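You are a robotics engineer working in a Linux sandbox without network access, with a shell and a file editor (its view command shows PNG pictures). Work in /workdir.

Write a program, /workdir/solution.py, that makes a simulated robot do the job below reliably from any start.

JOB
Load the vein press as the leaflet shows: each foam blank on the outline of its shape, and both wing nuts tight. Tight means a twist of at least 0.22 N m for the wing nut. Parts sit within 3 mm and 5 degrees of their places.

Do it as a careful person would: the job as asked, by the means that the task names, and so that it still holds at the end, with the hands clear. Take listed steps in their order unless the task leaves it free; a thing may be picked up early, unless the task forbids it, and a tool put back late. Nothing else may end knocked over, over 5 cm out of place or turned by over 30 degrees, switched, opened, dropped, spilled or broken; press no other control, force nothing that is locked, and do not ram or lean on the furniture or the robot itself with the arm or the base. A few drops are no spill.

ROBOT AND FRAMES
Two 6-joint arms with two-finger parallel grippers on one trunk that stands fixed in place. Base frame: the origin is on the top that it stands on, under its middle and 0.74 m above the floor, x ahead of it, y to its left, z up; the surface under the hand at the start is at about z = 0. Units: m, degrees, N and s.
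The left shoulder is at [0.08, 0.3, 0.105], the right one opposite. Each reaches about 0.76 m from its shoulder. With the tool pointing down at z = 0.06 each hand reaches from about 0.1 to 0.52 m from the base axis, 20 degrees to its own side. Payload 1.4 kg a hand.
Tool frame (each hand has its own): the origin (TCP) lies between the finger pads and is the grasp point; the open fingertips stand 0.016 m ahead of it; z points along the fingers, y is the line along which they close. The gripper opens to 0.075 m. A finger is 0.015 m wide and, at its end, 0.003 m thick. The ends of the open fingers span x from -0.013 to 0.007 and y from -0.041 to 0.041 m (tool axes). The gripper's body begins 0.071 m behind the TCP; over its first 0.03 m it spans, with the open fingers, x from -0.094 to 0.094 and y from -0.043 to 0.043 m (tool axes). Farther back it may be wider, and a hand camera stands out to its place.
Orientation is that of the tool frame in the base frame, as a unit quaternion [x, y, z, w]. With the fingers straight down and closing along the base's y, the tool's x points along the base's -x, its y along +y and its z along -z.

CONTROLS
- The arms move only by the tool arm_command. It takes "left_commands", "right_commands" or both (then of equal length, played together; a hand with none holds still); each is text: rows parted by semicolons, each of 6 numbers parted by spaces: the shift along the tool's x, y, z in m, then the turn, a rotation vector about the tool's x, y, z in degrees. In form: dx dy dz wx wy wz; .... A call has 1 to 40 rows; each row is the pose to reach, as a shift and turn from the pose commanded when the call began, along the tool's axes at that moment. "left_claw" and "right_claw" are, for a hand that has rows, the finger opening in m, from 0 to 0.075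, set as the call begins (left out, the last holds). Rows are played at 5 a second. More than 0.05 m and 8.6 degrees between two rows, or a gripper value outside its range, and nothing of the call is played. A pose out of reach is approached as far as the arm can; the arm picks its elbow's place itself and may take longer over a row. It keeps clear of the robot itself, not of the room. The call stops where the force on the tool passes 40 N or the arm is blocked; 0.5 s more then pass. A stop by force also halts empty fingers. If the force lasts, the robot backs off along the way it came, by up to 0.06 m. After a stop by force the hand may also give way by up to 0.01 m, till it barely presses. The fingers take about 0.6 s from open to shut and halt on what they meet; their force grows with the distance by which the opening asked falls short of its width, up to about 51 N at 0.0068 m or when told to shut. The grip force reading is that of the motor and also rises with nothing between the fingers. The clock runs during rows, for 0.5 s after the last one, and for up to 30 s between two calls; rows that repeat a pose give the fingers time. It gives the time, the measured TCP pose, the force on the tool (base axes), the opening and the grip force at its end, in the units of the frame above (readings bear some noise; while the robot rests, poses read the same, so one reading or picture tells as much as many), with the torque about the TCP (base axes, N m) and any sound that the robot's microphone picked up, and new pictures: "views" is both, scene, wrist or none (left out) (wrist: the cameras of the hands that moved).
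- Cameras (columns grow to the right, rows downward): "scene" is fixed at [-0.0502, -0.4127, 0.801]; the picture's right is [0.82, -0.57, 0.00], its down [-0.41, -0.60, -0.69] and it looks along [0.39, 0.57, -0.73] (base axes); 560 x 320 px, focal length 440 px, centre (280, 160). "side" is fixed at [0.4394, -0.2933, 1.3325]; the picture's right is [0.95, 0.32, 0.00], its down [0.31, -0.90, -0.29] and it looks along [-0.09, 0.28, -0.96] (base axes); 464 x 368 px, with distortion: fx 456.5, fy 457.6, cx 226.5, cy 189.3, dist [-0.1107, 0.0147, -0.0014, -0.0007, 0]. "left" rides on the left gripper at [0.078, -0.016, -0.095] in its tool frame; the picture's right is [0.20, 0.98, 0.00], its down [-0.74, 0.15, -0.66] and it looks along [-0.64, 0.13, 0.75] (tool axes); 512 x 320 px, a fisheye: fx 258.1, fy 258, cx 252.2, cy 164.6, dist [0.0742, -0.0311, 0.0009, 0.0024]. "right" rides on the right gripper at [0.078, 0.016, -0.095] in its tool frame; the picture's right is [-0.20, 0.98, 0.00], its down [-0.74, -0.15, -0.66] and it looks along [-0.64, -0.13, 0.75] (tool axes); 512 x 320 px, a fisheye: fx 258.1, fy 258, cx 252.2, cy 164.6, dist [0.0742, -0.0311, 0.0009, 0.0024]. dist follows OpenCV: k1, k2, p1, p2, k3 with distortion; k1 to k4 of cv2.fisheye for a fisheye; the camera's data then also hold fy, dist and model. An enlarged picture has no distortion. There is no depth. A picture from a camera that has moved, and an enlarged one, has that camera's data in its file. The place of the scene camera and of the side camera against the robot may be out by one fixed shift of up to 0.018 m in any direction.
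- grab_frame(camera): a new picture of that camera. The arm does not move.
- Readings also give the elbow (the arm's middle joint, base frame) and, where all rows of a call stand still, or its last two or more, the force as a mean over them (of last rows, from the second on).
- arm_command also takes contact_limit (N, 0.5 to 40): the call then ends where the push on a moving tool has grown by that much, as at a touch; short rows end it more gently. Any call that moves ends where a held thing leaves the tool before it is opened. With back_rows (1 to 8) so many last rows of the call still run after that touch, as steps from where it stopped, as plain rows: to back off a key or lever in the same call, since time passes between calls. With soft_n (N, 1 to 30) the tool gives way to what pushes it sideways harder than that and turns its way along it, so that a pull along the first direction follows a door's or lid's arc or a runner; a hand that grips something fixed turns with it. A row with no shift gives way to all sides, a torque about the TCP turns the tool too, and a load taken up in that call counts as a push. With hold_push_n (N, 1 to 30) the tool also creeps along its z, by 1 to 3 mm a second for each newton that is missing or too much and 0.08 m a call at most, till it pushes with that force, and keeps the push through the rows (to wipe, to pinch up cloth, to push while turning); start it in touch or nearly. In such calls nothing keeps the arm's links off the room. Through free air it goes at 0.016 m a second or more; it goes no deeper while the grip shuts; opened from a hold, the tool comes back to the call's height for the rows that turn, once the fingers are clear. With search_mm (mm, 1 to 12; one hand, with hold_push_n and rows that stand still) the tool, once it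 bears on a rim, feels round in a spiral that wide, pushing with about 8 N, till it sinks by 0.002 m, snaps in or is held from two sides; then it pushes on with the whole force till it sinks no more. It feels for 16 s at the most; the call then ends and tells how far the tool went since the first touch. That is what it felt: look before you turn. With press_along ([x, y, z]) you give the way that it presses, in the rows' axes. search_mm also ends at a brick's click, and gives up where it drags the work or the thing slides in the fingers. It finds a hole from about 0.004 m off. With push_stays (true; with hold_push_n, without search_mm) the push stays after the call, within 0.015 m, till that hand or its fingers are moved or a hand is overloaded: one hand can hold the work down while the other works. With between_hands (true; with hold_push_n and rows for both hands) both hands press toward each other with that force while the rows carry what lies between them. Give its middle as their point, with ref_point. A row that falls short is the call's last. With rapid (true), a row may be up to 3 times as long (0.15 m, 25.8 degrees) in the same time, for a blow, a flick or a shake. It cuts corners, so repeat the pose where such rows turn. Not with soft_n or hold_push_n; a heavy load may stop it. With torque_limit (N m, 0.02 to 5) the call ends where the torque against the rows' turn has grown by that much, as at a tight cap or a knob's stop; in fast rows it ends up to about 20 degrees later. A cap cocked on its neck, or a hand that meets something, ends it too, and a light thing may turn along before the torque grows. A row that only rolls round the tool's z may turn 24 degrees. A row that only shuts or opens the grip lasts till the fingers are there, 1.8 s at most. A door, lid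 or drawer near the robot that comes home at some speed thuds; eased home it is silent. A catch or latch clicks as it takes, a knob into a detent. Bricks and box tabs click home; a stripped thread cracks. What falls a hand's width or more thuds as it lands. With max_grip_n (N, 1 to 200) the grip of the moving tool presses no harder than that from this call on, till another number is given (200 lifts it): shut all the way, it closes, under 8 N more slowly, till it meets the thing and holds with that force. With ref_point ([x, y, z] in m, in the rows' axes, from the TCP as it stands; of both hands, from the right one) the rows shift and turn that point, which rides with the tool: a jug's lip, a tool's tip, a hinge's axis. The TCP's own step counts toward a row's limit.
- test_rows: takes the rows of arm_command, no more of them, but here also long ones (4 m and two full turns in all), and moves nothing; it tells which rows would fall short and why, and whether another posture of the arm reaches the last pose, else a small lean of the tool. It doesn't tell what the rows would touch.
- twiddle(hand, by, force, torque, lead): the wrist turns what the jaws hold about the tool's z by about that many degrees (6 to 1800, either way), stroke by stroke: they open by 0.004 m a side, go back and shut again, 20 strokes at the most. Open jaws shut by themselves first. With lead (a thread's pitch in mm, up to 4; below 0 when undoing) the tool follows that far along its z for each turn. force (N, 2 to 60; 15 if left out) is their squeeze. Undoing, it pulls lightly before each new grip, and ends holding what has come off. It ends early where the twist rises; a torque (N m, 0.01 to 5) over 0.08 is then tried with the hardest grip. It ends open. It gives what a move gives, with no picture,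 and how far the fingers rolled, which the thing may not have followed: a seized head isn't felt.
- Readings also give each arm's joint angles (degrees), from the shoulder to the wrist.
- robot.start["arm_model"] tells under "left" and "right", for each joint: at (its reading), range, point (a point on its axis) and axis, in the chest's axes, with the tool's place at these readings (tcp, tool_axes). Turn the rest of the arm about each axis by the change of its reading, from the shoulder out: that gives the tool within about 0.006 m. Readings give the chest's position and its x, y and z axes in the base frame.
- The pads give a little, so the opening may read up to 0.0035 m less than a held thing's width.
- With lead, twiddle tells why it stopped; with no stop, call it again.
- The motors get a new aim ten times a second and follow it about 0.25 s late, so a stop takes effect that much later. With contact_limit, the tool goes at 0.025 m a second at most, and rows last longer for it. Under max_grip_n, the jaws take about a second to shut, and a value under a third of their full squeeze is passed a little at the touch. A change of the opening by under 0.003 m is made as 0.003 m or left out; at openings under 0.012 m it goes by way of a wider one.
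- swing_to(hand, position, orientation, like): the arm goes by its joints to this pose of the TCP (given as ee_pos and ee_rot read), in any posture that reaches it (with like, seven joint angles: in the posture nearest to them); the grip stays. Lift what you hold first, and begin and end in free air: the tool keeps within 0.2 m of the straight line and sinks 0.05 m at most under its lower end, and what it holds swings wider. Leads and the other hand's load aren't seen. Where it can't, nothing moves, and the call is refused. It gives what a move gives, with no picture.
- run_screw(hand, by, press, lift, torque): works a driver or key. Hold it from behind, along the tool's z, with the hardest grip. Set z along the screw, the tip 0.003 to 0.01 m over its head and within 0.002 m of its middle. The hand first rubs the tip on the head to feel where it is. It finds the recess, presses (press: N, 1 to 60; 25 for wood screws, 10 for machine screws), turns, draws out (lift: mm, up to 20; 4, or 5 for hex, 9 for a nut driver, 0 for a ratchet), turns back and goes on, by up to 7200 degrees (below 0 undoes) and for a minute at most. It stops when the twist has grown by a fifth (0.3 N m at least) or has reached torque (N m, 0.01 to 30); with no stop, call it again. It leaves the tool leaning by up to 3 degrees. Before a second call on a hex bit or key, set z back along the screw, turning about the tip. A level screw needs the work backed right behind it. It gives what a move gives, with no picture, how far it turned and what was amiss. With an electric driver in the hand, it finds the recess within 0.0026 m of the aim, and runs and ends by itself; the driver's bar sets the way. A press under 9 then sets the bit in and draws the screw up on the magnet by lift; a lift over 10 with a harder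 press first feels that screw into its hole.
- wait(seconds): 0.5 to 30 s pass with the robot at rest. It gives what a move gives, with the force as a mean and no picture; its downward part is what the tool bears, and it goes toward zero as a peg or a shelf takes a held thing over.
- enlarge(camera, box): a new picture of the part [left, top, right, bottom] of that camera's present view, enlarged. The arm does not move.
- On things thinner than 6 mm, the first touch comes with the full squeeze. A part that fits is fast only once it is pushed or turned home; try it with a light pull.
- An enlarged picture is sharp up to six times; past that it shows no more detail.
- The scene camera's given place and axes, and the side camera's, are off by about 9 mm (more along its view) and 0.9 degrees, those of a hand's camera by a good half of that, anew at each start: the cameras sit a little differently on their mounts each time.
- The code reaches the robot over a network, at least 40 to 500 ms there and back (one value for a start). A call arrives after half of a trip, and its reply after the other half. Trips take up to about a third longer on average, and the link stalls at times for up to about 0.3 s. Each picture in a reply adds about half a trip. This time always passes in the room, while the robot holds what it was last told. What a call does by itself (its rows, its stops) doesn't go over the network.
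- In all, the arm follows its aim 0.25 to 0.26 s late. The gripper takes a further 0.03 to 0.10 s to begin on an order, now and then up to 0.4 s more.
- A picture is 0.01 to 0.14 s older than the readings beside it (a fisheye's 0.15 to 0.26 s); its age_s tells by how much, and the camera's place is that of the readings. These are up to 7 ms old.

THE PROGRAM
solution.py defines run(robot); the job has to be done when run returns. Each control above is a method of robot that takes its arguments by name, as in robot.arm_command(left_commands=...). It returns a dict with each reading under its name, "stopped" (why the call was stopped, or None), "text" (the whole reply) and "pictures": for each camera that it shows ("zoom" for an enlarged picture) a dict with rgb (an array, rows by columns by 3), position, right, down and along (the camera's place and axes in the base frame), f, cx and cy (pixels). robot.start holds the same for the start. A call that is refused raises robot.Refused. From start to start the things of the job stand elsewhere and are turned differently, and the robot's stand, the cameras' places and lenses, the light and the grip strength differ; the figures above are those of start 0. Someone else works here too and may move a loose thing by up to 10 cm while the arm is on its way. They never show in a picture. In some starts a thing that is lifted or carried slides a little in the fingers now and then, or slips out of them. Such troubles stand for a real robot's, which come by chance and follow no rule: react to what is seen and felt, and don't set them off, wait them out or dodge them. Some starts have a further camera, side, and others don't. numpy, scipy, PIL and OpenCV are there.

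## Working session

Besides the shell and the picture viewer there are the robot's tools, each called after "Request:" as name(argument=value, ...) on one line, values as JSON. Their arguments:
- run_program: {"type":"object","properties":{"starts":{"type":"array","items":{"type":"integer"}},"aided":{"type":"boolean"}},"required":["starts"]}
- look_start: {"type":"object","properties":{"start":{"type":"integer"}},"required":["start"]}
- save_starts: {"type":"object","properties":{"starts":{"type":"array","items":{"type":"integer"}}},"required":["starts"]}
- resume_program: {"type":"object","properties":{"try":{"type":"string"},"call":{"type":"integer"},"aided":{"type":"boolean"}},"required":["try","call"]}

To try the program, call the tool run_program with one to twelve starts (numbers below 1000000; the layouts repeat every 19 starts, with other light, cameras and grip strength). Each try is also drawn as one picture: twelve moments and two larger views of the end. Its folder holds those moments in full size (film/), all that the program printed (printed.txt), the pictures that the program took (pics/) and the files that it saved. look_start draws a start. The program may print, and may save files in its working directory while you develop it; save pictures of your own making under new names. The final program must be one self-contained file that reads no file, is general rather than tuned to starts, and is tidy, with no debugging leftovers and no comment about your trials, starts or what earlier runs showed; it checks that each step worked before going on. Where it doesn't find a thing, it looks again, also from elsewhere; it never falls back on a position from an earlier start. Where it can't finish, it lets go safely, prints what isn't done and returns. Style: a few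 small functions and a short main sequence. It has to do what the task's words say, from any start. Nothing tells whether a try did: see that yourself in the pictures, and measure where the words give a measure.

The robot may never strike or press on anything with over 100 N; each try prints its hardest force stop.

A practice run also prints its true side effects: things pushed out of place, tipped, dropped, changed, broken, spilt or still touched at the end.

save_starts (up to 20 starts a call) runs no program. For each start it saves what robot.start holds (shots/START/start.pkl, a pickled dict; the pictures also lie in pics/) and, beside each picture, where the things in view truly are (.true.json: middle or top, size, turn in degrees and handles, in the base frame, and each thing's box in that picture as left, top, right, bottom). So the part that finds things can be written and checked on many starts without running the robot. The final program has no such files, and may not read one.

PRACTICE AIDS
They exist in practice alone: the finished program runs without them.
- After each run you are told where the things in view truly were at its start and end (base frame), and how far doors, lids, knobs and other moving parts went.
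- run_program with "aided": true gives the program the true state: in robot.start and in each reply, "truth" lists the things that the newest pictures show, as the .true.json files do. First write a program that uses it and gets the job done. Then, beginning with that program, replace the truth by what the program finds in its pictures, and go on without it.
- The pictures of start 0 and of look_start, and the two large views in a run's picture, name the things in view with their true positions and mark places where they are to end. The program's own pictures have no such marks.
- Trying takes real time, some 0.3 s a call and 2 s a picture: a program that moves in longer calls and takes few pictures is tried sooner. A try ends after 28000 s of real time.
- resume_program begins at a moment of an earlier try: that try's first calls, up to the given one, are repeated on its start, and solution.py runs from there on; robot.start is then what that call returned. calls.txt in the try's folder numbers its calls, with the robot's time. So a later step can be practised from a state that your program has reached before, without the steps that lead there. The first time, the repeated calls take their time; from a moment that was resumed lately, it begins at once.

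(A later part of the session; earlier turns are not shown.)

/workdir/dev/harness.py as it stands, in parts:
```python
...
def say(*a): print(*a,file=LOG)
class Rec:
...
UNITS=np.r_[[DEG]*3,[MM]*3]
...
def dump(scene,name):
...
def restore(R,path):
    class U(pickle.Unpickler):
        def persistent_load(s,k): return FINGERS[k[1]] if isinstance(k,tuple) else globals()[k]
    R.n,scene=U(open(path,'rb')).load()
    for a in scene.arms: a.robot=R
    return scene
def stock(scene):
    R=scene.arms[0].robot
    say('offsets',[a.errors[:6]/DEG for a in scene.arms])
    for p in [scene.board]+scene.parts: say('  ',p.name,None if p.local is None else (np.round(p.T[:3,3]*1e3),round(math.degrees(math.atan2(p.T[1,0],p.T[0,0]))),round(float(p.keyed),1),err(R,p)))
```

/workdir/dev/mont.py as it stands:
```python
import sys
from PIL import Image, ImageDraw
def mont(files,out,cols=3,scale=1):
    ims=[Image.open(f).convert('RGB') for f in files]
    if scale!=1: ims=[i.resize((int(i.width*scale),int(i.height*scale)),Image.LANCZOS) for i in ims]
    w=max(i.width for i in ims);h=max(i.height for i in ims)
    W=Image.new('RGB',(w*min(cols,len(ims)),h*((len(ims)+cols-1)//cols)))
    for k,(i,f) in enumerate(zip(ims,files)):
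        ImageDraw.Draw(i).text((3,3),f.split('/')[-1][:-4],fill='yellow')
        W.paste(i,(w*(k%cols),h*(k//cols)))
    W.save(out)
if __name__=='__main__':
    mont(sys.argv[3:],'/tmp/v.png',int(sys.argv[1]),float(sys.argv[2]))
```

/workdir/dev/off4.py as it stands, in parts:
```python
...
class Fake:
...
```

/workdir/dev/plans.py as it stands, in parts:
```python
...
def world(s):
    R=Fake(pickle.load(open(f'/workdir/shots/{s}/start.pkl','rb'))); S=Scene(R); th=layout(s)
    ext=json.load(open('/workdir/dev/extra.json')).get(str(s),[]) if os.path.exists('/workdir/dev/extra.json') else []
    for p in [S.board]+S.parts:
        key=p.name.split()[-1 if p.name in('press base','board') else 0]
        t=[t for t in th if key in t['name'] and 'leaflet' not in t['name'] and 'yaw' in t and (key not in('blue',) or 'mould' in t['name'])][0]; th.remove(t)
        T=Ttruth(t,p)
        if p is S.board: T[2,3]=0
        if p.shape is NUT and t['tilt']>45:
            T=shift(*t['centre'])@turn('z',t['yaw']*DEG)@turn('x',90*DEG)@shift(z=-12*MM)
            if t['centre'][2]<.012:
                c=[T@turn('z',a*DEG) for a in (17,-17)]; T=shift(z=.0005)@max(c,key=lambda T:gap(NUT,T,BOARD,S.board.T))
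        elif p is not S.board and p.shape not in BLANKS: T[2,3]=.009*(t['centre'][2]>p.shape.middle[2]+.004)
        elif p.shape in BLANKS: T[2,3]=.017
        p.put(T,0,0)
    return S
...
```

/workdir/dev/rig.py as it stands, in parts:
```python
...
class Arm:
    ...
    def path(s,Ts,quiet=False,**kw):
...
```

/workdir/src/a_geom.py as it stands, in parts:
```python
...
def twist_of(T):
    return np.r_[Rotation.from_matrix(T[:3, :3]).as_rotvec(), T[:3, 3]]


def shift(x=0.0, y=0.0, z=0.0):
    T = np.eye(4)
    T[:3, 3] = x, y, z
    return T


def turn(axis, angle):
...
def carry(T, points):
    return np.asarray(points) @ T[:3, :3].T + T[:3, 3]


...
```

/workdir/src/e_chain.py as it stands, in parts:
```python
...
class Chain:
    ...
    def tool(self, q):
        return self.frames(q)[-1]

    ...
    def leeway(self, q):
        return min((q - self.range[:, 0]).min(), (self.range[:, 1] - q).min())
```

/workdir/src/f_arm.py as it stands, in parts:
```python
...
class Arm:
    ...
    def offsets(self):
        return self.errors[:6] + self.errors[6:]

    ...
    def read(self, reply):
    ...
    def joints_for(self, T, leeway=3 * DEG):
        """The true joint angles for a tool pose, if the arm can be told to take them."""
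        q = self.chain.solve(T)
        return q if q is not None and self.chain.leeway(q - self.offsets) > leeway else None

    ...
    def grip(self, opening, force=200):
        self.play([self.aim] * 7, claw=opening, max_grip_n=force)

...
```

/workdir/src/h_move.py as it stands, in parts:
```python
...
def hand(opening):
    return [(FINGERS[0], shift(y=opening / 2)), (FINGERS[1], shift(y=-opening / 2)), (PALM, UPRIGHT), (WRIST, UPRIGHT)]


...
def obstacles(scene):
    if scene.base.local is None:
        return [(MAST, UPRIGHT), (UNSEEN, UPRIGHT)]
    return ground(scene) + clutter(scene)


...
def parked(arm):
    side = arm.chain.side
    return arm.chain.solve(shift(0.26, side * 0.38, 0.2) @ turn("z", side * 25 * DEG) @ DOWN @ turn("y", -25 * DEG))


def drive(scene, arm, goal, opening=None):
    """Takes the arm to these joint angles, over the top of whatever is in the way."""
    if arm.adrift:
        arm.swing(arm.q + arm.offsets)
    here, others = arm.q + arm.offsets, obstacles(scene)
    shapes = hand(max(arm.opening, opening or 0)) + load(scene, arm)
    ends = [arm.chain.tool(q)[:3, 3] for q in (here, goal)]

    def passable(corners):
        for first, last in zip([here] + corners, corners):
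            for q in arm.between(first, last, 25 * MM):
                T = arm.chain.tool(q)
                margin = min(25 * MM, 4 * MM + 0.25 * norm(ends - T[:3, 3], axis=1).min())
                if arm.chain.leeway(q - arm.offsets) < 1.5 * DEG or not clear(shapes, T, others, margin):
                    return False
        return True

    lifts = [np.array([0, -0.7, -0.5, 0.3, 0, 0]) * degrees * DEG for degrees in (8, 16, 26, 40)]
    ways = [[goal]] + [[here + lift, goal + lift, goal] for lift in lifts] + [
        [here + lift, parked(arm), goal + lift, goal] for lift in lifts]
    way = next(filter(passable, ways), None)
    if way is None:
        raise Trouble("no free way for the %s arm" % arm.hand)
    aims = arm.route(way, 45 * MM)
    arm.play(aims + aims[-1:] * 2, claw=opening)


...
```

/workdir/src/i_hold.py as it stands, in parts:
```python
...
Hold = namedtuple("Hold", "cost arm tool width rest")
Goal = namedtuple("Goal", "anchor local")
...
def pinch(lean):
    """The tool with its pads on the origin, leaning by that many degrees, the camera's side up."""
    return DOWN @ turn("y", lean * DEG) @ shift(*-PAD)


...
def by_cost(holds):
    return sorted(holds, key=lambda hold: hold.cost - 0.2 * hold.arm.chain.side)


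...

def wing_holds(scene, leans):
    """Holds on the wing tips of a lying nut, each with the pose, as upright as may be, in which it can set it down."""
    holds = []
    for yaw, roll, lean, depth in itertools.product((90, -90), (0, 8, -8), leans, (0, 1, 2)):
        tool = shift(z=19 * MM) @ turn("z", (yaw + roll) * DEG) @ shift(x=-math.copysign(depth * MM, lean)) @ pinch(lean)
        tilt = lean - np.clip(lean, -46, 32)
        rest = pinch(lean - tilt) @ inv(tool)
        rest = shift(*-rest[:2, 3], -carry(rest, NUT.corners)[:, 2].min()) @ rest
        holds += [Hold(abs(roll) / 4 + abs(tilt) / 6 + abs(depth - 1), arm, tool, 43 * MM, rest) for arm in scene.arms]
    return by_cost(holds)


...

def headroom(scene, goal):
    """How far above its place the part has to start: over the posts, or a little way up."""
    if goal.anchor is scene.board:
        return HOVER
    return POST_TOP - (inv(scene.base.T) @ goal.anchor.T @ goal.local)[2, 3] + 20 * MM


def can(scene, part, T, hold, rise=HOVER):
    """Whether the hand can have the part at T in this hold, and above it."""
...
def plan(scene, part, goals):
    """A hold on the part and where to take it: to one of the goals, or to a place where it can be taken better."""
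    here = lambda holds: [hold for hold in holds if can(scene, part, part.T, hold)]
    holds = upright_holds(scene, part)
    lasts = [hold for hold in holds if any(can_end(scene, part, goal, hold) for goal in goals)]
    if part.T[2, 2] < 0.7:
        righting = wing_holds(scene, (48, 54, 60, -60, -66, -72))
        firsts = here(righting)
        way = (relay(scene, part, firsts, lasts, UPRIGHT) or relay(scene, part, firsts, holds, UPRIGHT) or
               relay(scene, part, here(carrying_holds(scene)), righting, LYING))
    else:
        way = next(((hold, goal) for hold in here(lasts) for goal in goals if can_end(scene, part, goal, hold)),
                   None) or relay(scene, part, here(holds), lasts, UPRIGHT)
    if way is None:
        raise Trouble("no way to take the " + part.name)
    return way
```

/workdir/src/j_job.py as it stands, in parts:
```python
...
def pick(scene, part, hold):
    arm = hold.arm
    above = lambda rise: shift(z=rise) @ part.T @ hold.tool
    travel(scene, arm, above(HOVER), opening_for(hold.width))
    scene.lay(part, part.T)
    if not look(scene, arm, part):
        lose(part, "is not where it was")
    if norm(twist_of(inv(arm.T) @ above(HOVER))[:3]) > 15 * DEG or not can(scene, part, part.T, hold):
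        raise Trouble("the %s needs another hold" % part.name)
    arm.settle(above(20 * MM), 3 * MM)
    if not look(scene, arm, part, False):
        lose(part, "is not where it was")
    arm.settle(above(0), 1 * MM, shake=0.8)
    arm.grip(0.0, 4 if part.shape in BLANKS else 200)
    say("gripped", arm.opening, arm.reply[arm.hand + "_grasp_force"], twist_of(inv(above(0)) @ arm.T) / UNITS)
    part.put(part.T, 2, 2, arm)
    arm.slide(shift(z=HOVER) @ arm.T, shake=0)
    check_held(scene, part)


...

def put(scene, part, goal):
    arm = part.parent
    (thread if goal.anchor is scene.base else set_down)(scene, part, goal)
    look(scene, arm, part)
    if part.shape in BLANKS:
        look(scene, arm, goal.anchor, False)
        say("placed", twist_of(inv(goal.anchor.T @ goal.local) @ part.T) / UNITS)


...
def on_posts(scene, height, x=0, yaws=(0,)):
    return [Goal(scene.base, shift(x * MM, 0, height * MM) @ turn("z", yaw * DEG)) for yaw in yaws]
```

View /tmp/v.png

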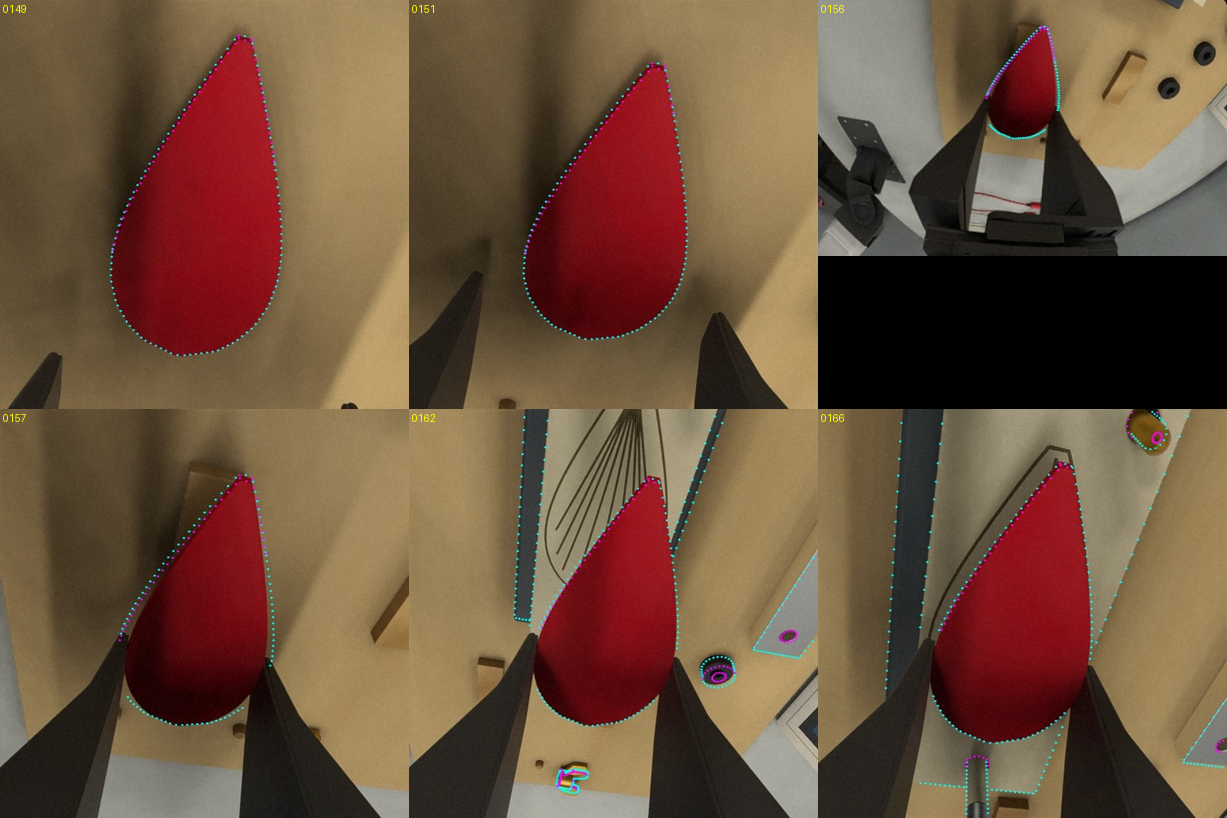

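```bash
cd /workdir; cat dev/plans.py dev/why.py; cat > solution.py <<'EOF'
import sys; sys.path.insert(0,'/workdir/dev')
from harness import *
def run(robot):
    R=Rec(robot); scene=restore(R,'/workdir/runs/016_start19/washer70.pkl')
    try:
        stock(scene)
        nut=min(scene.nuts,key=lambda n:n.T[1,3])
        goals=on_posts(scene,85,70,range(0,360,20))
        for k in range(4):
            try:
                hold,goal=plan(scene,nut,goals)
                say("plan", nut.name, hold.arm.hand, hold.cost, twist_of(hold.tool) / UNITS, goal.anchor.name, goal.local[:3,3])
                if goal.anchor is scene.base: break
                pick(scene,nut,hold); dump(scene,'picked%d'%k)
                say([t for t in R.fresh if 'nut' in t['name']])
                put(scene,nut,goal); dump(scene,'put%d'%k)
                say([t for t in R.fresh if 'nut' in t['name']])
            except Trouble as e:
                say('TROUBLE',e); say([t for t in R.fresh if 'nut' in t['name']])
                if nut.local is None or nut.parent: break
    except Exception: say(traceback.format_exc())
EOF
```

```text
from why import *
def world(s):
    R=Fake(pickle.load(open(f'/workdir/shots/{s}/start.pkl','rb'))); S=Scene(R); th=layout(s)
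    ext=json.load(open('/workdir/dev/extra.json')).get(str(s),[]) if os.path.exists('/workdir/dev/extra.json') else []
    for p in [S.board]+S.parts:
        key=p.name.split()[-1 if p.name in('press base','board') else 0]
        t=[t for t in th if key in t['name'] and 'leaflet' not in t['name'] and 'yaw' in t and (key not in('blue',) or 'mould' in t['name'])][0]; th.remove(t)
        T=Ttruth(t,p)
        if p is S.board: T[2,3]=0
        if p.shape is NUT and t['tilt']>45:
            T=shift(*t['centre'])@turn('z',t['yaw']*DEG)@turn('x',90*DEG)@shift(z=-12*MM)
            if t['centre'][2]<.012:
                c=[T@turn('z',a*DEG) for a in (17,-17)]; T=shift(z=.0005)@max(c,key=lambda T:gap(NUT,T,BOARD,S.board.T))
        elif p is not S.board and p.shape not in BLANKS: T[2,3]=.009*(t['centre'][2]>p.shape.middle[2]+.004)
        elif p.shape in BLANKS: T[2,3]=.017
        p.put(T,0,0)
    return S
def jobs(S):
    yield S.teal,on_posts(S,14)
    yield S.leaf,[Goal(S.teal,shift(z=14*MM))]
    yield S.cream,on_posts(S,31)
    yield S.petal,[Goal(S.cream,shift(z=14*MM))]
    yield S.blue,on_posts(S,48)
    yield S.bar,on_posts(S,62,0,(0,180))
    for w,x in zip(sorted(S.washers,key=lambda w:-w.T[1,3]),POSTS): yield w,on_posts(S,76,x,range(0,360,20))
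    for w,x in zip(sorted(S.nuts,key=lambda w:-w.T[1,3]),POSTS): yield w,on_posts(S,92,x,range(0,360,20))
if __name__=='__main__':
  for s in map(int,sys.argv[1:]):
    S=world(s); o=[]; t0=time.time()
    for p,gs in jobs(S):
        w=p.name[:4]+':'
        for k in range(5):
            try: h,g=plan(S,p,gs)
            except Trouble: w+='FAIL'; p.put(gs[0].anchor.T@gs[0].local,0,0,S.base); break
            w+='%s%.1f'%(h.arm.hand[0],h.cost); T=g.anchor.T@g.local
            if g.anchor is S.board: p.put(settled(T,LYING if T[2,2]<.5 else UPRIGHT),0,0); w+='>'
            else: p.put(T,0,0,S.base); break
        o.append(w)
    print(s,' '.join(o),'%.0fs'%(time.time()-t0),flush=True)
from off4 import *
import harness
def why(scene, part, T, hold, rise=HOVER):
    tool, shapes = T @ hold.tool, hand(opening_for(hold.width))
    for z in (0,rise):
        q=hold.arm.chain.solve(shift(z=z)@tool)
        if q is None: return 'far'
        if hold.arm.joints_for(shift(z=z) @ tool, 4 * DEG) is None: return 'lim%s'%np.round(q/DEG)
    g=lambda ss,ob:min(gap(s,tool@at,*o) for s,at in ss for o in ob)*1e3
    return 'gr%.1f cl%.1f palm%.1f wrist%.1f'%(g(shapes[:2],ground(scene)),g(shapes[:2],clutter(scene,part)),g(shapes[2:3],ground(scene)+clutter(scene,part)),g(shapes[3:],ground(scene)+clutter(scene,part)))
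if __name__=='__main__':
  R=Fake(None); S=restore(R,'/tmp/s21.pkl') if os.path.exists('/tmp/s21.pkl') else None
  if S is None:
    R,S,shots=loadshots('/workdir/runs/011_start21'); S.take_stock(shots); R.n=R.t=0; dump(S,'/tmp/s21')
  for p,g in ((S.teal,on_posts(S,12)[0]),(S.leaf,on_posts(S,28)[0])):
    for h in upright_holds(S,p):
        if h.arm.hand=='left' and abs(h.tool[0,3])<.025 and h.cost<3.1: print(p.name,twist_of(h.tool)/UNITS,why(S,p,p.T,h),'|',why(S,p,g.anchor.T@g.local,h,headroom(S,g)))
```

Request:
resume_program(try="016_start19", call=343, aided=true)

```text
start 19: the program ran to its end; ended at 735 s after 1 calls; force stops 0; side effects: none; picture: runs/017_start19/film.png
truly, at the start (base frame, m): press base middle [0.33, 0.1, 0.056], turned -90.0 degrees; teal mould middle [0.355, 0.315, 0.016], turned -90.0 degrees; foam leaf blank middle [0.363, -0.071, 0.019], turned -90.0 degrees; cream mould middle [0.45, 0.315, 0.016], turned -90.0 degrees; foam petal blank middle [0.275, -0.07, 0.019], turned -90.0 degrees; blue mould middle [0.216, 0.399, 0.016], turned 117.0 degrees; clamp bar middle [0.455, 0.1, 0.016], turned -90.0 degrees; thick washer middle [0.418, -0.064, 0.014], turned -152.0 degrees; thick washer middle [0.43, -0.016, 0.014], turned -139.0 degrees; wing nut middle [0.351, -0.188, 0.018], turned 83.0 degrees; wing nut middle [0.192, 0.04, 0.008], turned 115.0 degrees; red plug middle [0.376, -0.409, 0.007], turned -90.0 degrees; red plug middle [0.376, -0.481, 0.007], turned -90.0 degrees; press work board middle [0.35, 0.1, 0.009], turned -90.0 degrees; red lead middle [0.267, -0.445, 0.003]; vein press leaflet middle [0.605, 0.137, 0.133], turned -90.0 degrees
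truly, at the end (base frame, m): press base middle [0.33, 0.1, 0.056], turned -90.0 degrees; teal mould middle [0.33, 0.1, 0.03], turned -90.0 degrees; foam leaf blank middle [0.328, 0.099, 0.039], turned -90.0 degrees; cream mould middle [0.33, 0.101, 0.047], turned -90.0 degrees; foam petal blank middle [0.328, 0.107, 0.055], turned -88.0 degrees; blue mould middle [0.33, 0.1, 0.064], turned -90.0 degrees; clamp bar middle [0.33, 0.1, 0.078], turned -90.0 degrees; thick washer middle [0.33, 0.03, 0.089], turned -158.0 degrees; thick washer middle [0.33, 0.17, 0.089], turned 128.0 degrees; wing nut middle [0.352, -0.186, 0.017], turned 83.0 degrees; wing nut middle [0.192, 0.04, 0.008], turned 115.0 degrees; red lead middle [0.267, -0.445, 0.003]; red plug middle [0.376, -0.409, 0.007], turned -90.0 degrees; red plug middle [0.376, -0.481, 0.007], turned -90.0 degrees; white plug middle [0.376, -0.558, 0.007], turned -90.0 degrees; press work board middle [0.35, 0.1, 0.009], turned -90.0 degrees
```

```bash
cd /workdir; cat runs/017_start19/log.txt | cut -c1-250
```

```text
offsets [array([-0.6,  0.5, -0.5,  1. ,  0.9, -1.2]), array([ 1.7,  1. , -1.9,  0.2,  3.2,  0.5])]
   board (array([352., 105.,   0.]), 91, 0.0, array([ 2.1,  4.7, -4.5,  0.8]))
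   press base (array([332., 104.,   9.]), -89, 0.3, array([-0., -0.,  0.,  0.]))
   teal mould (array([332., 104.,  22.]), -89, 2.9, array([ 0. , -0.2, -1.7,  0.1]))
   blue mould (array([332., 104.,  58.]), -89, 2.3, array([ 0. ,  0. ,  0.8, -0.1]))
   cream mould (array([332., 104.,  40.]), -89, 2.8, array([ 0. , -0.9, -0.7,  0. ]))
   clamp bar (array([332., 105.,  70.]), -89, 0.0, array([-0.1,  0.4, -1.5, -0.1]))
   leaf blank (array([332., 105.,  37.]), -89, 0.0, array([ 0.3,  0.3, -0.3,  0.1]))
   petal blank (array([330., 108.,  54.]), -87, 0.0, array([-0.2, -3.2,  0.1, -0.3]))
   washer (array([334.,  34.,  85.]), -9, 0.0, array([  0.1,  -0. ,  -0.1, -32. ]))
   washer (array([330., 174.,  85.]), -89, 0.0, array([  0. ,   0. ,   0.2, -38. ]))
   wing nut (array([183.,  34.,   4.]), 115, 0.0, array([-1.5, -2.5, -5.4, -1.7]))
   wing nut (array([ 345., -186.,   17.]), 83, 0.0, array([-3.2, -5.7, -0.5, -1.1]))
plan wing nut right 7.333333333333333 [ 75.4  86.7 -54.8  -1.5  10.8  24.1] board [-0.1  0.1  0. ]
TROUBLE no free way for the right arm
[{'name': 'wing nut', 'centre': [0.352, -0.186, 0.017], 'size': [0.043, 0.017, 0.024], 'yaw': 83.0, 'tilt': 90, 'foot_top_z': [0.003, 0.031]}, {'name': 'wing nut', 'centre': [0.192, 0.04, 0.008], 'size': [0.043, 0.017, 0.024], 'yaw': 115.0, 'tilt': 9
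plan wing nut right 7.333333333333333 [ 75.4  86.7 -54.8  -1.5  10.8  24.1] board [-0.1  0.1  0. ]
TROUBLE no free way for the right arm
[{'name': 'wing nut', 'centre': [0.352, -0.186, 0.017], 'size': [0.043, 0.017, 0.024], 'yaw': 83.0, 'tilt': 90, 'foot_top_z': [0.003, 0.031]}, {'name': 'wing nut', 'centre': [0.192, 0.04, 0.008], 'size': [0.043, 0.017, 0.024], 'yaw': 115.0, 'tilt': 9
plan wing nut right 7.333333333333333 [ 75.4  86.7 -54.8  -1.5  10.8  24.1] board [-0.1  0.1  0. ]
TROUBLE no free way for the right arm
[{'name': 'wing nut', 'centre': [0.352, -0.186, 0.017], 'size': [0.043, 0.017, 0.024], 'yaw': 83.0, 'tilt': 90, 'foot_top_z': [0.003, 0.031]}, {'name': 'wing nut', 'centre': [0.192, 0.04, 0.008], 'size': [0.043, 0.017, 0.024], 'yaw': 115.0, 'tilt': 9
plan wing nut right 7.333333333333333 [ 75.4  86.7 -54.8  -1.5  10.8  24.1] board [-0.1  0.1  0. ]
TROUBLE no free way for the right arm
[{'name': 'wing nut', 'centre': [0.352, -0.186, 0.017], 'size': [0.043, 0.017, 0.024], 'yaw': 83.0, 'tilt': 90, 'foot_top_z': [0.003, 0.031]}, {'name': 'wing nut', 'centre': [0.192, 0.04, 0.008], 'size': [0.043, 0.017, 0.024], 'yaw': 115.0, 'tilt': 9
```

```bash
cd /workdir/dev; cat off4.py; cat > t2.py <<'EOF'
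from why import *
R=Fake(None); S=restore(R,'/workdir/runs/016_start19/washer70.pkl')
nut=min(S.nuts,key=lambda n:n.T[1,3])
t0=time.time()
hold,goal=plan(S,nut,on_posts(S,85,70,range(0,360,20))); print(time.time()-t0)
arm=hold.arm; T=shift(z=HOVER)@nut.T@hold.tool
print(T.round(2)); q=arm.joints_for(T); print(q/DEG, (arm.q+arm.offsets)/DEG, arm.chain.range.T/DEG)
lifts = [np.array([0, -0.7, -0.5, 0.3, 0, 0]) * degrees * DEG for degrees in (0,8, 16, 26, 40)]
for l in lifts:
    T=arm.chain.tool(q+l)
    print(T[:3,3]*1e3, arm.chain.leeway(q+l-arm.offsets)/DEG,[round(min(gap(s,T@at,*o) for s,at in hand(.059))*1e3) for o in obstacles(S)])
EOF
python3 t2.py
```

```text
import os; os.chdir('/tmp')
from harness import *
import json
Scene.track=sys.modules['harness']._track
class Fake:
    def __init__(s,st): s.start=st
def layout(s):
    th={}
    for f in glob.glob(f'/workdir/shots/{s%19}/pics/*.true.json'):
        for t in json.load(open(f))['things']: th[(t['name'],tuple(t['centre']))]=t
    return list(th.values())
def loadshots(d):
    st,sh,cams=pickle.load(open(d+'/shots.pkl','rb')); R=Fake(st); S=Scene(R); A={a.hand:a for a in S.arms}
    R.fresh=layout(int(d.split('start')[-1]))
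    for a,c in zip(S.arms,cams): a.camera.local=c; S.belief.forget(a.camera.slot,np.diag(np.r_[[.2*DEG]*3,[.5*MM]*3]**2))
    return R,S,[(A[h],r,p) for h,r,p in sh]
def sheet(ims,cols,out='/tmp/v.png'):
    w=max(i.shape[1] for i in ims);h=max(i.shape[0] for i in ims); W=Image.new('RGB',(w*min(cols,len(ims)),h*((len(ims)+cols-1)//cols)))
    for k,i in enumerate(ims): W.paste(Image.fromarray(i),(w*(k%cols),h*(k//cols)))
    W.save(out)
if __name__=='__main__':
    R,S,shots=loadshots('/workdir/runs/011_start21')
    S.take_stock(shots)
    J=S.base.jacobian()[3:]; print('base sd',np.sqrt(np.diag(S.belief.spread[S.base.slot,S.base.slot]))*1e3, err(R,S.base))
    for a in S.arms: print(np.sqrt(np.diag(S.belief.spread[a.slot,a.slot]))[:6]/DEG)
    ims=[]
    for k in (1,2,4,5):
        a,r,p=shots[k]; a.read(r)
        ims+= [np.uint8(np.dstack([p.likeness(p.rgb,c) for c in (SILVER,CREAM,TAN)])*255)]
        print(k,[np.round(T[:3,3]*1e3) for T in S.candidates([shots[k]],S.bar)],[np.round(T[:3,3]*1e3) for T in S.candidates([shots[k]],S.cream)])
    sheet(ims,2)
0.20931410789489746
[[-0.9  0.1 -0.3  0.4]
 [ 0.1  1.   0.2 -0.2]
 [ 0.3  0.1 -0.9  0.1]
 [ 0.   0.   0.   1. ]]
[11.3 35.8 74.8 84.1 77.4 15.2] [-19.2 -21.3 103.3  72.9  95.5   4.7] [[-148.  -88.    2.  -88.    2. -118.]
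 [ 173.  118.  175.   88.  178.  118.]]
[ 368.8 -189.9   73.5] 4.093255184733201 [52, 41, 95, 104, 104, 105, 107, 147, 160, 121, 256, 239, 36, 34, 210, 32]
[ 376.3 -188.4  118.8] 1.693255184733198 [62, 53, 100, 106, 106, 107, 110, 150, 158, 120, 257, 230, 40, 45, 211, 43]
[ 376.8 -188.3  165.2] -0.7067448152667926 [112, 103, 108, 110, 109, 111, 113, 153, 157, 120, 257, 213, 44, 95, 208, 92]
[ 367.5 -190.2  222.9] -3.7067448152667968 [174, 165, 174, 160, 124, 141, 117, 156, 168, 128, 259, 182, 48, 157, 209, 152]
[ 336.2 -196.4  299.1] -7.906744815266802 [256, 247, 234, 220, 202, 203, 192, 238, 223, 187, 265, 120, 33, 239, 230, 235]
```

```bash
cd /workdir; python3 - <<'EOF'
import re
p='src/h_move.py'; s=open(p).read()
old=s[s.index("    lifts = [np.array([0, -0.7"):s.index("    way = next(filter(passable")]
new='''    def lifted(q, degrees, scatter=0):
        q = q + (np.array([0, -0.7, -0.5, 0.3, 0, 0]) * degrees + scene.dice.normal(0, scatter, 6)) * DEG
        return np.clip(q, *(arm.chain.range + arm.offsets[:, None] + [3 * DEG, -3 * DEG]).T)

    ways = [[goal]] + [[lifted(here, degrees), lifted(goal, degrees), goal] for degrees in (8, 16, 26, 40)] + [
        [lifted(here, degrees, scatter), parked(arm), lifted(goal, degrees, scatter), goal]
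        for scatter in (0, 2, 2, 5, 5, 5, 9, 9) for degrees in (8, 16, 26, 40)]
'''
s=s.replace(old,new); open(p,'w').write(s)
EOF
```

```text
(no output)
```

Request:
resume_program(try="016_start19", call=343, aided=true)

```text
start 19: the program ran to its end; ended at 877 s after 65 calls; force stops 0; side effects: press wing is still touched; picture: runs/018_start19/film.png
truly, at the start (base frame, m): press base middle [0.33, 0.1, 0.056], turned -90.0 degrees; teal mould middle [0.355, 0.315, 0.016], turned -90.0 degrees; foam leaf blank middle [0.363, -0.071, 0.019], turned -90.0 degrees; cream mould middle [0.45, 0.315, 0.016], turned -90.0 degrees; foam petal blank middle [0.275, -0.07, 0.019], turned -90.0 degrees; blue mould middle [0.216, 0.399, 0.016], turned 117.0 degrees; clamp bar middle [0.455, 0.1, 0.016], turned -90.0 degrees; thick washer middle [0.418, -0.064, 0.014], turned -152.0 degrees; thick washer middle [0.43, -0.016, 0.014], turned -139.0 degrees; wing nut middle [0.351, -0.188, 0.018], turned 83.0 degrees; wing nut middle [0.192, 0.04, 0.008], turned 115.0 degrees; red plug middle [0.376, -0.409, 0.007], turned -90.0 degrees; red plug middle [0.376, -0.481, 0.007], turned -90.0 degrees; press work board middle [0.35, 0.1, 0.009], turned -90.0 degrees; red lead middle [0.267, -0.445, 0.003]; vein press leaflet middle [0.605, 0.137, 0.133], turned -90.0 degrees
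truly, at the end (base frame, m): press base middle [0.33, 0.1, 0.056], turned -90.0 degrees; teal mould middle [0.33, 0.1, 0.03], turned -90.0 degrees; cream mould middle [0.33, 0.101, 0.047], turned -90.0 degrees; foam petal blank middle [0.328, 0.107, 0.055], turned -88.0 degrees; blue mould middle [0.33, 0.1, 0.064], turned -90.0 degrees; clamp bar middle [0.33, 0.1, 0.078], turned -90.0 degrees; thick washer middle [0.33, 0.03, 0.089], turned -158.0 degrees; thick washer middle [0.33, 0.17, 0.089], turned 128.0 degrees; wing nut middle [0.253, 0.007, 0.056], turned -1.0 degrees; wing nut middle [0.192, 0.04, 0.008], turned 115.0 degrees; press work board middle [0.35, 0.1, 0.009], turned -90.0 degrees; red lead middle [0.267, -0.445, 0.003]; red plug middle [0.376, -0.409, 0.007], turned -90.0 degrees; red plug middle [0.376, -0.481, 0.007], turned -90.0 degrees; white plug middle [0.376, -0.558, 0.007], turned -90.0 degrees; vein press leaflet middle [0.605, 0.137, 0.133], turned -90.0 degrees
```

```bash
cd /workdir; cat runs/018_start19/log.txt | tail -n +14| cut -c1-250
```

```text
plan wing nut right 7.333333333333333 [ 75.4  86.7 -54.8  -1.5  10.8  24.1] board [-0.1  0.1  0. ]
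   #346 r wide wing nut q0.91 moved [ 1.1  1.  -5.4  2.2 -2.8 -3.8] err [-6.7 -2.2 -1.1 -0.1]
   #347 r zoom wing nut q0.90 moved [-0.2 -0.5 -7.7  0.1  1.2  0.1] err [-6.1 -3.6 -0.6 -0.6]
TROUBLE the wing nut needs another hold
[{'name': 'wing nut', 'centre': [0.352, -0.186, 0.017], 'size': [0.043, 0.017, 0.024], 'yaw': 83.0, 'tilt': 90, 'foot_top_z': [0.003, 0.031]}, {'name': 'wing nut', 'centre': [0.192, 0.04, 0.008], 'size': [0.043, 0.017, 0.024], 'yaw': 115.0, 'tilt': 9
plan wing nut right 2.0 [ -29.6  110.4 -110.4   -6.5   11.1    9. ] board [-0.1  0.1  0. ]
   #349 r wide wing nut q0.90 moved [ 0.1 -0.  -2.   1.   1.3  3.8] err [-2.9 -3.1 -0.5 -0.7]
   #350 r zoom wing nut q0.94 moved [-0.4 -0.   0.1 -0.3  0.3 -0. ] err [-2.9 -3.4 -0.3 -0.8]
   #352 r zoom wing nut q0.93 moved [-0.1 -0.  -0.  -0.3 -0.1  0.5] err [-2.5 -3.6 -0.3 -0.8]
gripped 0.0128 51.1 [-0.2  0.   0.4  0.6  0.3 -0.2]
   #357 r zoom wing nut q0.88 moved [-1.  -0.1  1.1 -0.2  0.2  0. ] err [-2.9 -4.4 -0.  -0.8]
== checkpoint picked1 call 357 t 758.6
[{'name': 'wing nut', 'centre': [0.353, -0.188, 0.054], 'size': [0.043, 0.017, 0.024], 'yaw': 83.0, 'tilt': 90, 'foot_top_z': [0.043, 0.066]}, {'name': 'wing nut', 'centre': [0.192, 0.04, 0.008], 'size': [0.043, 0.017, 0.024], 'yaw': 115.0, 'tilt': 9
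   #360 r zoom wing nut q0.91 moved [-0.9  0.4  0.7  0.3 -0.5  0.1] err [-1.2 -0.3  1.8 -0.8]
   #365 r zoom wing nut q0.90 moved [-0.1 -0.3  0.3  0.   0.1  0. ] err [-0.8  0.6  1.6 -0.7]
   #369 REPORT wing nut believed [ 89.1 -80.4  10.   88.7  90.2] true [ 90. -79.   9.  90.  91.]
   #371 REPORT wing nut believed [ 88.7 -80.7  10.   88.9  90.3] true [ 90. -79.   9.  90.  91.]
   #374 r wide wing nut q0.63 moved [ 0.6 -0.2  0.6 -4.3  3.8  2.6] err [-5.1 -0.4  0.  -6.4]
   #375 r zoom wing nut q0.53 moved [ 0. -0.  0.  0.  0.  0.] err [-5.1 -0.4  0.  -6.4]
== checkpoint put1 call 375 t 801.0
[{'name': 'wing nut', 'centre': [0.25, 0.008, 0.017], 'size': [0.043, 0.017, 0.024], 'yaw': 5.0, 'tilt': 90, 'foot_top_z': [0.003, 0.031]}, {'name': 'wing nut', 'centre': [0.192, 0.04, 0.008], 'size': [0.043, 0.017, 0.024], 'yaw': 115.0, 'tilt': 90, 
plan wing nut right 3.6666666666666665 [ 94.8 -94.8  48.3   0.    9.6  24.8] board [-0.1  0.1  0. ]
   #377 r wide wing nut q0.91 moved [-0.   5.7 13.5  4.1  0.3 -0.6] err [ 0.1 -0.  -0.1 -0.5]
   #378 r zoom wing nut q0.95 moved [ 0.7 -0.5  0.7 -0.2  0.8  0.7] err [-0.3 -1.2 -0.2 -1. ]
TROUBLE the wing nut needs another hold
[{'name': 'wing nut', 'centre': [0.25, 0.008, 0.017], 'size': [0.043, 0.017, 0.024], 'yaw': 5.0, 'tilt': 90, 'foot_top_z': [0.003, 0.031]}, {'name': 'wing nut', 'centre': [0.192, 0.04, 0.008], 'size': [0.043, 0.017, 0.024], 'yaw': 115.0, 'tilt': 90, 
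plan wing nut left 1.0 [ -15.7  119.3 -119.3   -3.5   12.     9. ] board [-0.1  0.1  0. ]
   #381 l wide wing nut q0.86 moved [-0.5  1.   0.2 -3.1  2.1  1.6] err [-4.  -2.3  0.  -0.1]
   #382 l zoom wing nut q0.91 moved [-0.  -0.2 -0.1 -0.3  0.4 -0.1] err [-4.6 -2.2  0.  -0.3]
   #384 l zoom wing nut q0.86 moved [-0.1  0.   0.1  0.   0.5  0.1] err [-4.9 -2.   0.1 -0.3]
gripped 0.0128 51.2 [-0.1 -0.3 -0.1 -0.3  0.3  0.4]
   #392 l zoom wing nut q0.88 moved [ 0.5 -0.3  0.1 -0.2  0.4  0.2] err [-3.8 -2.2  0.2 -0. ]
== checkpoint picked3 call 392 t 841.7
[{'name': 'wing nut', 'centre': [0.248, 0.009, 0.054], 'size': [0.043, 0.017, 0.024], 'yaw': 4.0, 'tilt': 91, 'foot_top_z': [0.04, 0.067]}, {'name': 'wing nut', 'centre': [0.192, 0.04, 0.008], 'size': [0.043, 0.017, 0.024], 'yaw': 115.0, 'tilt': 90, 
   #395 l zoom wing nut q0.86 moved [ 0.6 -0.1  0.1  0.1  0.   0. ] err [-2.6 -1.1  0.4 -0.3]
   #397 l zoom wing nut q0.91 moved [ 0.  -0.1 -0.1 -0.2  0.3  0. ] err [-4.7 -1.9  0.7 -0. ]
   #402 REPORT wing nut believed [ 88.2 -80.8   9.   88.6  90.6] true [ 86. -77.   9.  89.  91.]
   #404 REPORT wing nut believed [ 88.2 -80.1   9.1  88.6  90.1] true [ 87. -77.   8.  89.  90.]
   #407 l wide wing nut q0.21 moved [ 0.  0. -0.  0. -0.  0.] err [ -2.7   4.9 -39.2  -0.4]
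   #408 l zoom wing nut q0.09 moved [ 0.  0. -0.  0. -0.  0.] err [ -2.7   4.9 -39.2  -0.4]
== checkpoint put3 call 408 t 875.3
[{'name': 'wing nut', 'centre': [0.253, 0.007, 0.056], 'size': [0.043, 0.017, 0.024], 'yaw': -1.0, 'tilt': 91, 'foot_top_z': [0.047, 0.064]}, {'name': 'wing nut', 'centre': [0.192, 0.04, 0.008], 'size': [0.043, 0.017, 0.024], 'yaw': 115.0, 'tilt': 90
```

```bash
cd /workdir/runs/018_start19/ov; ls; python3 /workdir/dev/mont.py 4 0.6 0347.jpg 0352.jpg 0357.jpg 0365.jpg 0375.jpg 0378.jpg 0384.jpg 0392.jpg 0397.jpg 0407.jpg 0408.jpg
```

```text
0346.jpg
0347.jpg
0349.jpg
0350.jpg
0352.jpg
0356.jpg
0357.jpg
0360.jpg
0365.jpg
0374.jpg
0375.jpg
0377.jpg
0378.jpg
0381.jpg
0382.jpg
0384.jpg
0391.jpg
0392.jpg
0395.jpg
0397.jpg
0407.jpg
0408.jpg
```

View /tmp/v.png

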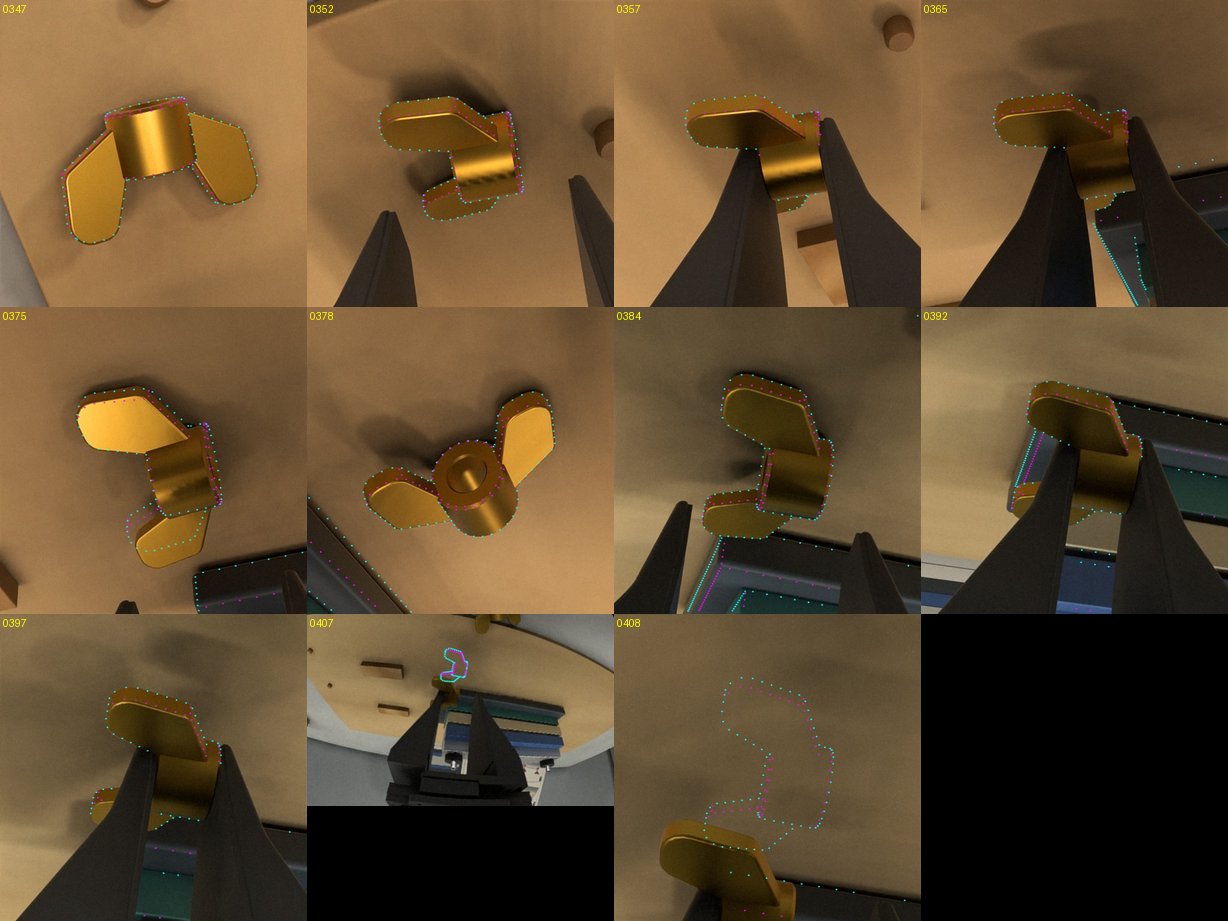

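```bash
cd /workdir; python3 - <<'EOF'
p='src/i_hold.py'; s=open(p).read()
old=s[s.index("def wing_holds"):s.index("def headroom")]
new='''def stance(part):
    """The pose that holds refer to: the part's own, but with level wings for a nut that has rolled on its side."""
    T = part.T
    return T if T[2, 2] > 0.7 else T @ turn("z", -math.atan2(T[2, 0], T[2, 1]))


def grounded(shape, T, level):
    return shift(z=level - carry(T, shape.corners)[:, 2].min()) @ T


def wing_holds(scene, leans):
    """Holds on the wing tips of a lying nut, each with the pose, as upright as may be, in which it can set it down."""
    holds = []
    for lean in leans:
        tool = turn("z", math.copysign(90 * DEG, lean)) @ pinch(lean)
        tip = min(carry(tool, FINGERS[0].corners), key=lambda corner: corner[1])
        tool = shift(0, -8.5 * MM - tip[1], 19 * MM - tip[2]) @ tool
        tilt = lean - np.clip(lean, -46, 32)
        rest = grounded(NUT, turn("x", -abs(tilt) * DEG * -1), 0)
        holds += [Hold(abs(tilt) / 6, arm, tool, 43 * MM, rest) for arm in scene.arms]
    return by_cost(holds)


def carrying_holds(scene):
    """Holds that move a lying nut as it lies: on both ends of its hub, or from above on its wing tips."""
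    ends = [Hold(abs(lean + 15) / 15, arm, shift(0, 4.5 * MM, 6.5 * MM) @ turn("x", -90 * DEG) @ turn("z", yaw * DEG)
                 @ pinch(lean), 13 * MM, None) for arm, yaw, lean in itertools.product(scene.arms, (0, 180), (-15, 0, -30, 15))]
    return [hold._replace(rest=LYING) for hold in by_cost(ends) + wing_holds(scene, (90, -90, 75, -75))]


'''
s=s.replace(old,new)
s=s.replace("if can(scene, part, part.T, hold)]","if can(scene, part, stance(part), hold)]")
open(p,'w').write(s)
EOF
cd dev; cat > t2.py <<'EOF'
from why import *
R=Fake(None); S=restore(R,'/workdir/runs/016_start19/washer70.pkl')
for h in wing_holds(S,(48,54,60,-60,-66,-72))[::1]+carrying_holds(S):
  if h.arm.hand=='left':
    P=LYING@h.tool; Q=h.rest@h.tool
    f=lambda T:min(carry(T,FINGERS[0].corners),key=lambda c:c[2])*1e3
    print(round(h.cost,1),'pick z',P[:3,2].round(2).tolist(),f(P),'rest z',Q[:3,2].round(2).tolist(),'x',Q[:3,0].round(2).tolist(),[round(1e3*gap(s,Q@at,TABLE,UPRIGHT)) for s,at in hand(.05)],[round(1e3*gap(s,P@at,TABLE,UPRIGHT)) for s,at in hand(.05)])
EOF
python3 t2.py
```

```text
2.3 pick z [0.0, 0.5, -0.87] [ 0. -7.  0.] rest z [0.0, -0.72, -0.69] x [-0.0, 0.69, -0.72] [10, 10, 36, 27] [0, 0, 20, 50]
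2.7 pick z [-0.0, 0.67, -0.74] [-0. -7.  0.] rest z [-0.0, -0.53, -0.85] x [-0.0, -0.85, 0.53] [12, 12, 28, 58] [0, 0, 52, 25]
3.3 pick z [0.0, 0.41, -0.91] [ 0. -7.  0.] rest z [0.0, -0.72, -0.69] x [-0.0, 0.69, -0.72] [10, 10, 35, 26] [0, 0, 32, 64]
3.7 pick z [-0.0, 0.59, -0.81] [-0. -7.  0.] rest z [-0.0, -0.53, -0.85] x [-0.0, -0.85, 0.53] [12, 12, 27, 57] [0, 0, 58, 38]
4.3 pick z [0.0, 0.31, -0.95] [ 0. -7.  0.] rest z [0.0, -0.72, -0.69] x [-0.0, 0.69, -0.72] [9, 9, 34, 25] [0, 0, 44, 77]
4.7 pick z [-0.0, 0.5, -0.87] [-0. -7.  0.] rest z [-0.0, -0.53, -0.85] x [-0.0, -0.85, 0.53] [11, 11, 26, 56] [0, 0, 31, 51]
0.0 pick z [0.26, 0.0, -0.97] [-4.3  5.5  7.7] rest z [0.26, 0.0, -0.97] x [-0.97, 0.0, -0.26] [8, 8, 36, 38] [8, 8, 36, 38]
0.0 pick z [-0.26, 0.0, -0.97] [4.3 5.5 7.7] rest z [-0.26, 0.0, -0.97] x [0.97, -0.0, -0.26] [8, 8, 36, 38] [8, 8, 36, 38]
1.0 pick z [0.0, 0.0, -1.0] [5.5 5.5 9. ] rest z [0.0, 0.0, -1.0] x [-1.0, 0.0, -0.0] [9, 9, 85, 40] [9, 9, 85, 40]
1.0 pick z [0.5, 0.0, -0.87] [-2.8  5.5  6.8] rest z [0.5, 0.0, -0.87] x [-0.87, 0.0, -0.5] [7, 7, 37, 58] [7, 7, 37, 58]
1.0 pick z [-0.0, 0.0, -1.0] [-5.5  5.5  9. ] rest z [-0.0, 0.0, -1.0] x [1.0, -0.0, -0.0] [9, 9, 85, 40] [9, 9, 85, 40]
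1.0 pick z [-0.5, 0.0, -0.87] [2.8 5.5 6.8] rest z [-0.5, 0.0, -0.87] x [0.87, -0.0, -0.5] [7, 7, 37, 58] [7, 7, 37, 58]
2.0 pick z [-0.26, 0.0, -0.97] [4.3 5.5 7.7] rest z [-0.26, 0.0, -0.97] x [-0.97, 0.0, 0.26] [8, 8, 57, 31] [8, 8, 57, 31]
2.0 pick z [0.26, -0.0, -0.97] [-4.3  5.5  7.7] rest z [0.26, -0.0, -0.97] x [0.97, -0.0, 0.26] [8, 8, 57, 31] [8, 8, 57, 31]
4.8 pick z [0.0, 0.26, -0.97] [ 0. -7.  0.] rest z [0.0, 0.26, -0.97] x [-0.0, 0.97, 0.26] [0, 0, 50, 83] [0, 0, 50, 83]
7.2 pick z [-0.0, 0.26, -0.97] [-0. -7.  0.] rest z [-0.0, 0.26, -0.97] x [-0.0, -0.97, -0.26] [0, 0, 72, 80] [0, 0, 72, 80]
7.3 pick z [0.0, -0.0, -1.0] [ 0. -7.  0.] rest z [0.0, -0.0, -1.0] x [0.0, 1.0, -0.0] [0, 0, 76, 31] [0, 0, 76, 31]
9.7 pick z [-0.0, 0.0, -1.0] [-0. -7.  0.] rest z [-0.0, 0.0, -1.0] x [-0.0, -1.0, -0.0] [0, 0, 76, 31] [0, 0, 76, 31]
```

```bash
cd /workdir; python3 - <<'EOF'
p='src/i_hold.py'; s=open(p).read()
s=s.replace('''        tilt = lean - np.clip(lean, -46, 32)
        rest = grounded(NUT, turn("x", -abs(tilt) * DEG * -1), 0)
        holds += [Hold(abs(tilt) / 6, arm, tool, 43 * MM, rest) for arm in scene.arms]
''','''        tilt = abs(lean - np.clip(lean, -51, 38))
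        holds += [Hold(tilt / 6, arm, tool, 43 * MM, grounded(NUT, turn("x", tilt * DEG), 0)) for arm in scene.arms]
''')
s=s.replace("(48, 54, 60, -60, -66, -72)","(48, 54, 60, -60, -66, -72)")
open(p,'w').write(s)
p='src/j_job.py'; s=open(p).read()
s=s.replace("shift(z=rise) @ part.T @ hold.tool","shift(z=rise) @ stance(part) @ hold.tool")
s=s.replace("not can(scene, part, part.T, hold)","not can(scene, part, stance(part), hold)")
s=s.replace("arm.grip(0.0, 4 if part.shape in BLANKS else 200)","arm.grip(0.0, 4 if part.shape in BLANKS else 18 if hold.width < 15 * MM else 200)")
s=s.replace('''def put(scene, part, goal):
    arm = part.parent
''','''def put(scene, part, goal, hold):
    arm = part.parent
    if goal.anchor is scene.board:
        goal = Goal(scene.board, grounded(part.shape, goal.local @ hold.tool @ part.local, BOARD_TOP))
''')
s=s.replace("            put(scene, part, goal)","            put(scene, part, goal, hold)")
open(p,'w').write(s)
EOF
sed -i 's/put(scene,nut,goal);/put(scene,nut,goal,hold);/; s/range(4)/range(5)/' solution.py
sed -i "s/say(\[t for t in R.fresh if 'nut' in t\['name'\]\])/nuts(R)/g" solution.py
cat >> dev/harness.py <<'EOF'
def nuts(R): say('      nuts',[(t['centre'],t['yaw'],t['tilt'],t['foot_top_z']) for t in getattr(R,'fresh',[]) if 'nut' in t['name']])
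EOF
```

```text
(no output)
```

Request:
resume_program(try="016_start19", call=343, aided=true)

```text
start 19: the program ran to its end; ended at 830 s after 41 calls; force stops 0; side effects: none; picture: runs/019_start19/film.png
truly, at the start (base frame, m): press base middle [0.33, 0.1, 0.056], turned -90.0 degrees; teal mould middle [0.355, 0.315, 0.016], turned -90.0 degrees; foam leaf blank middle [0.363, -0.071, 0.019], turned -90.0 degrees; cream mould middle [0.45, 0.315, 0.016], turned -90.0 degrees; foam petal blank middle [0.275, -0.07, 0.019], turned -90.0 degrees; blue mould middle [0.216, 0.399, 0.016], turned 117.0 degrees; clamp bar middle [0.455, 0.1, 0.016], turned -90.0 degrees; thick washer middle [0.418, -0.064, 0.014], turned -152.0 degrees; thick washer middle [0.43, -0.016, 0.014], turned -139.0 degrees; wing nut middle [0.351, -0.188, 0.018], turned 83.0 degrees; wing nut middle [0.192, 0.04, 0.008], turned 115.0 degrees; red plug middle [0.376, -0.409, 0.007], turned -90.0 degrees; red plug middle [0.376, -0.481, 0.007], turned -90.0 degrees; press work board middle [0.35, 0.1, 0.009], turned -90.0 degrees; red lead middle [0.267, -0.445, 0.003]; vein press leaflet middle [0.605, 0.137, 0.133], turned -90.0 degrees
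truly, at the end (base frame, m): press base middle [0.33, 0.1, 0.056], turned -90.0 degrees; teal mould middle [0.33, 0.1, 0.03], turned -90.0 degrees; cream mould middle [0.33, 0.101, 0.047], turned -90.0 degrees; blue mould middle [0.33, 0.1, 0.064], turned -90.0 degrees; clamp bar middle [0.33, 0.1, 0.078], turned -90.0 degrees; thick washer middle [0.33, 0.03, 0.089], turned -158.0 degrees; thick washer middle [0.33, 0.17, 0.089], turned 128.0 degrees; wing nut middle [0.244, 0.011, 0.021], turned -27.0 degrees; wing nut middle [0.192, 0.04, 0.008], turned 115.0 degrees; press work board middle [0.35, 0.1, 0.009], turned -90.0 degrees; vein press leaflet middle [0.605, 0.137, 0.133], turned -90.0 degrees; red plug middle [0.376, -0.409, 0.007], turned -90.0 degrees; red lead middle [0.267, -0.445, 0.003]
```

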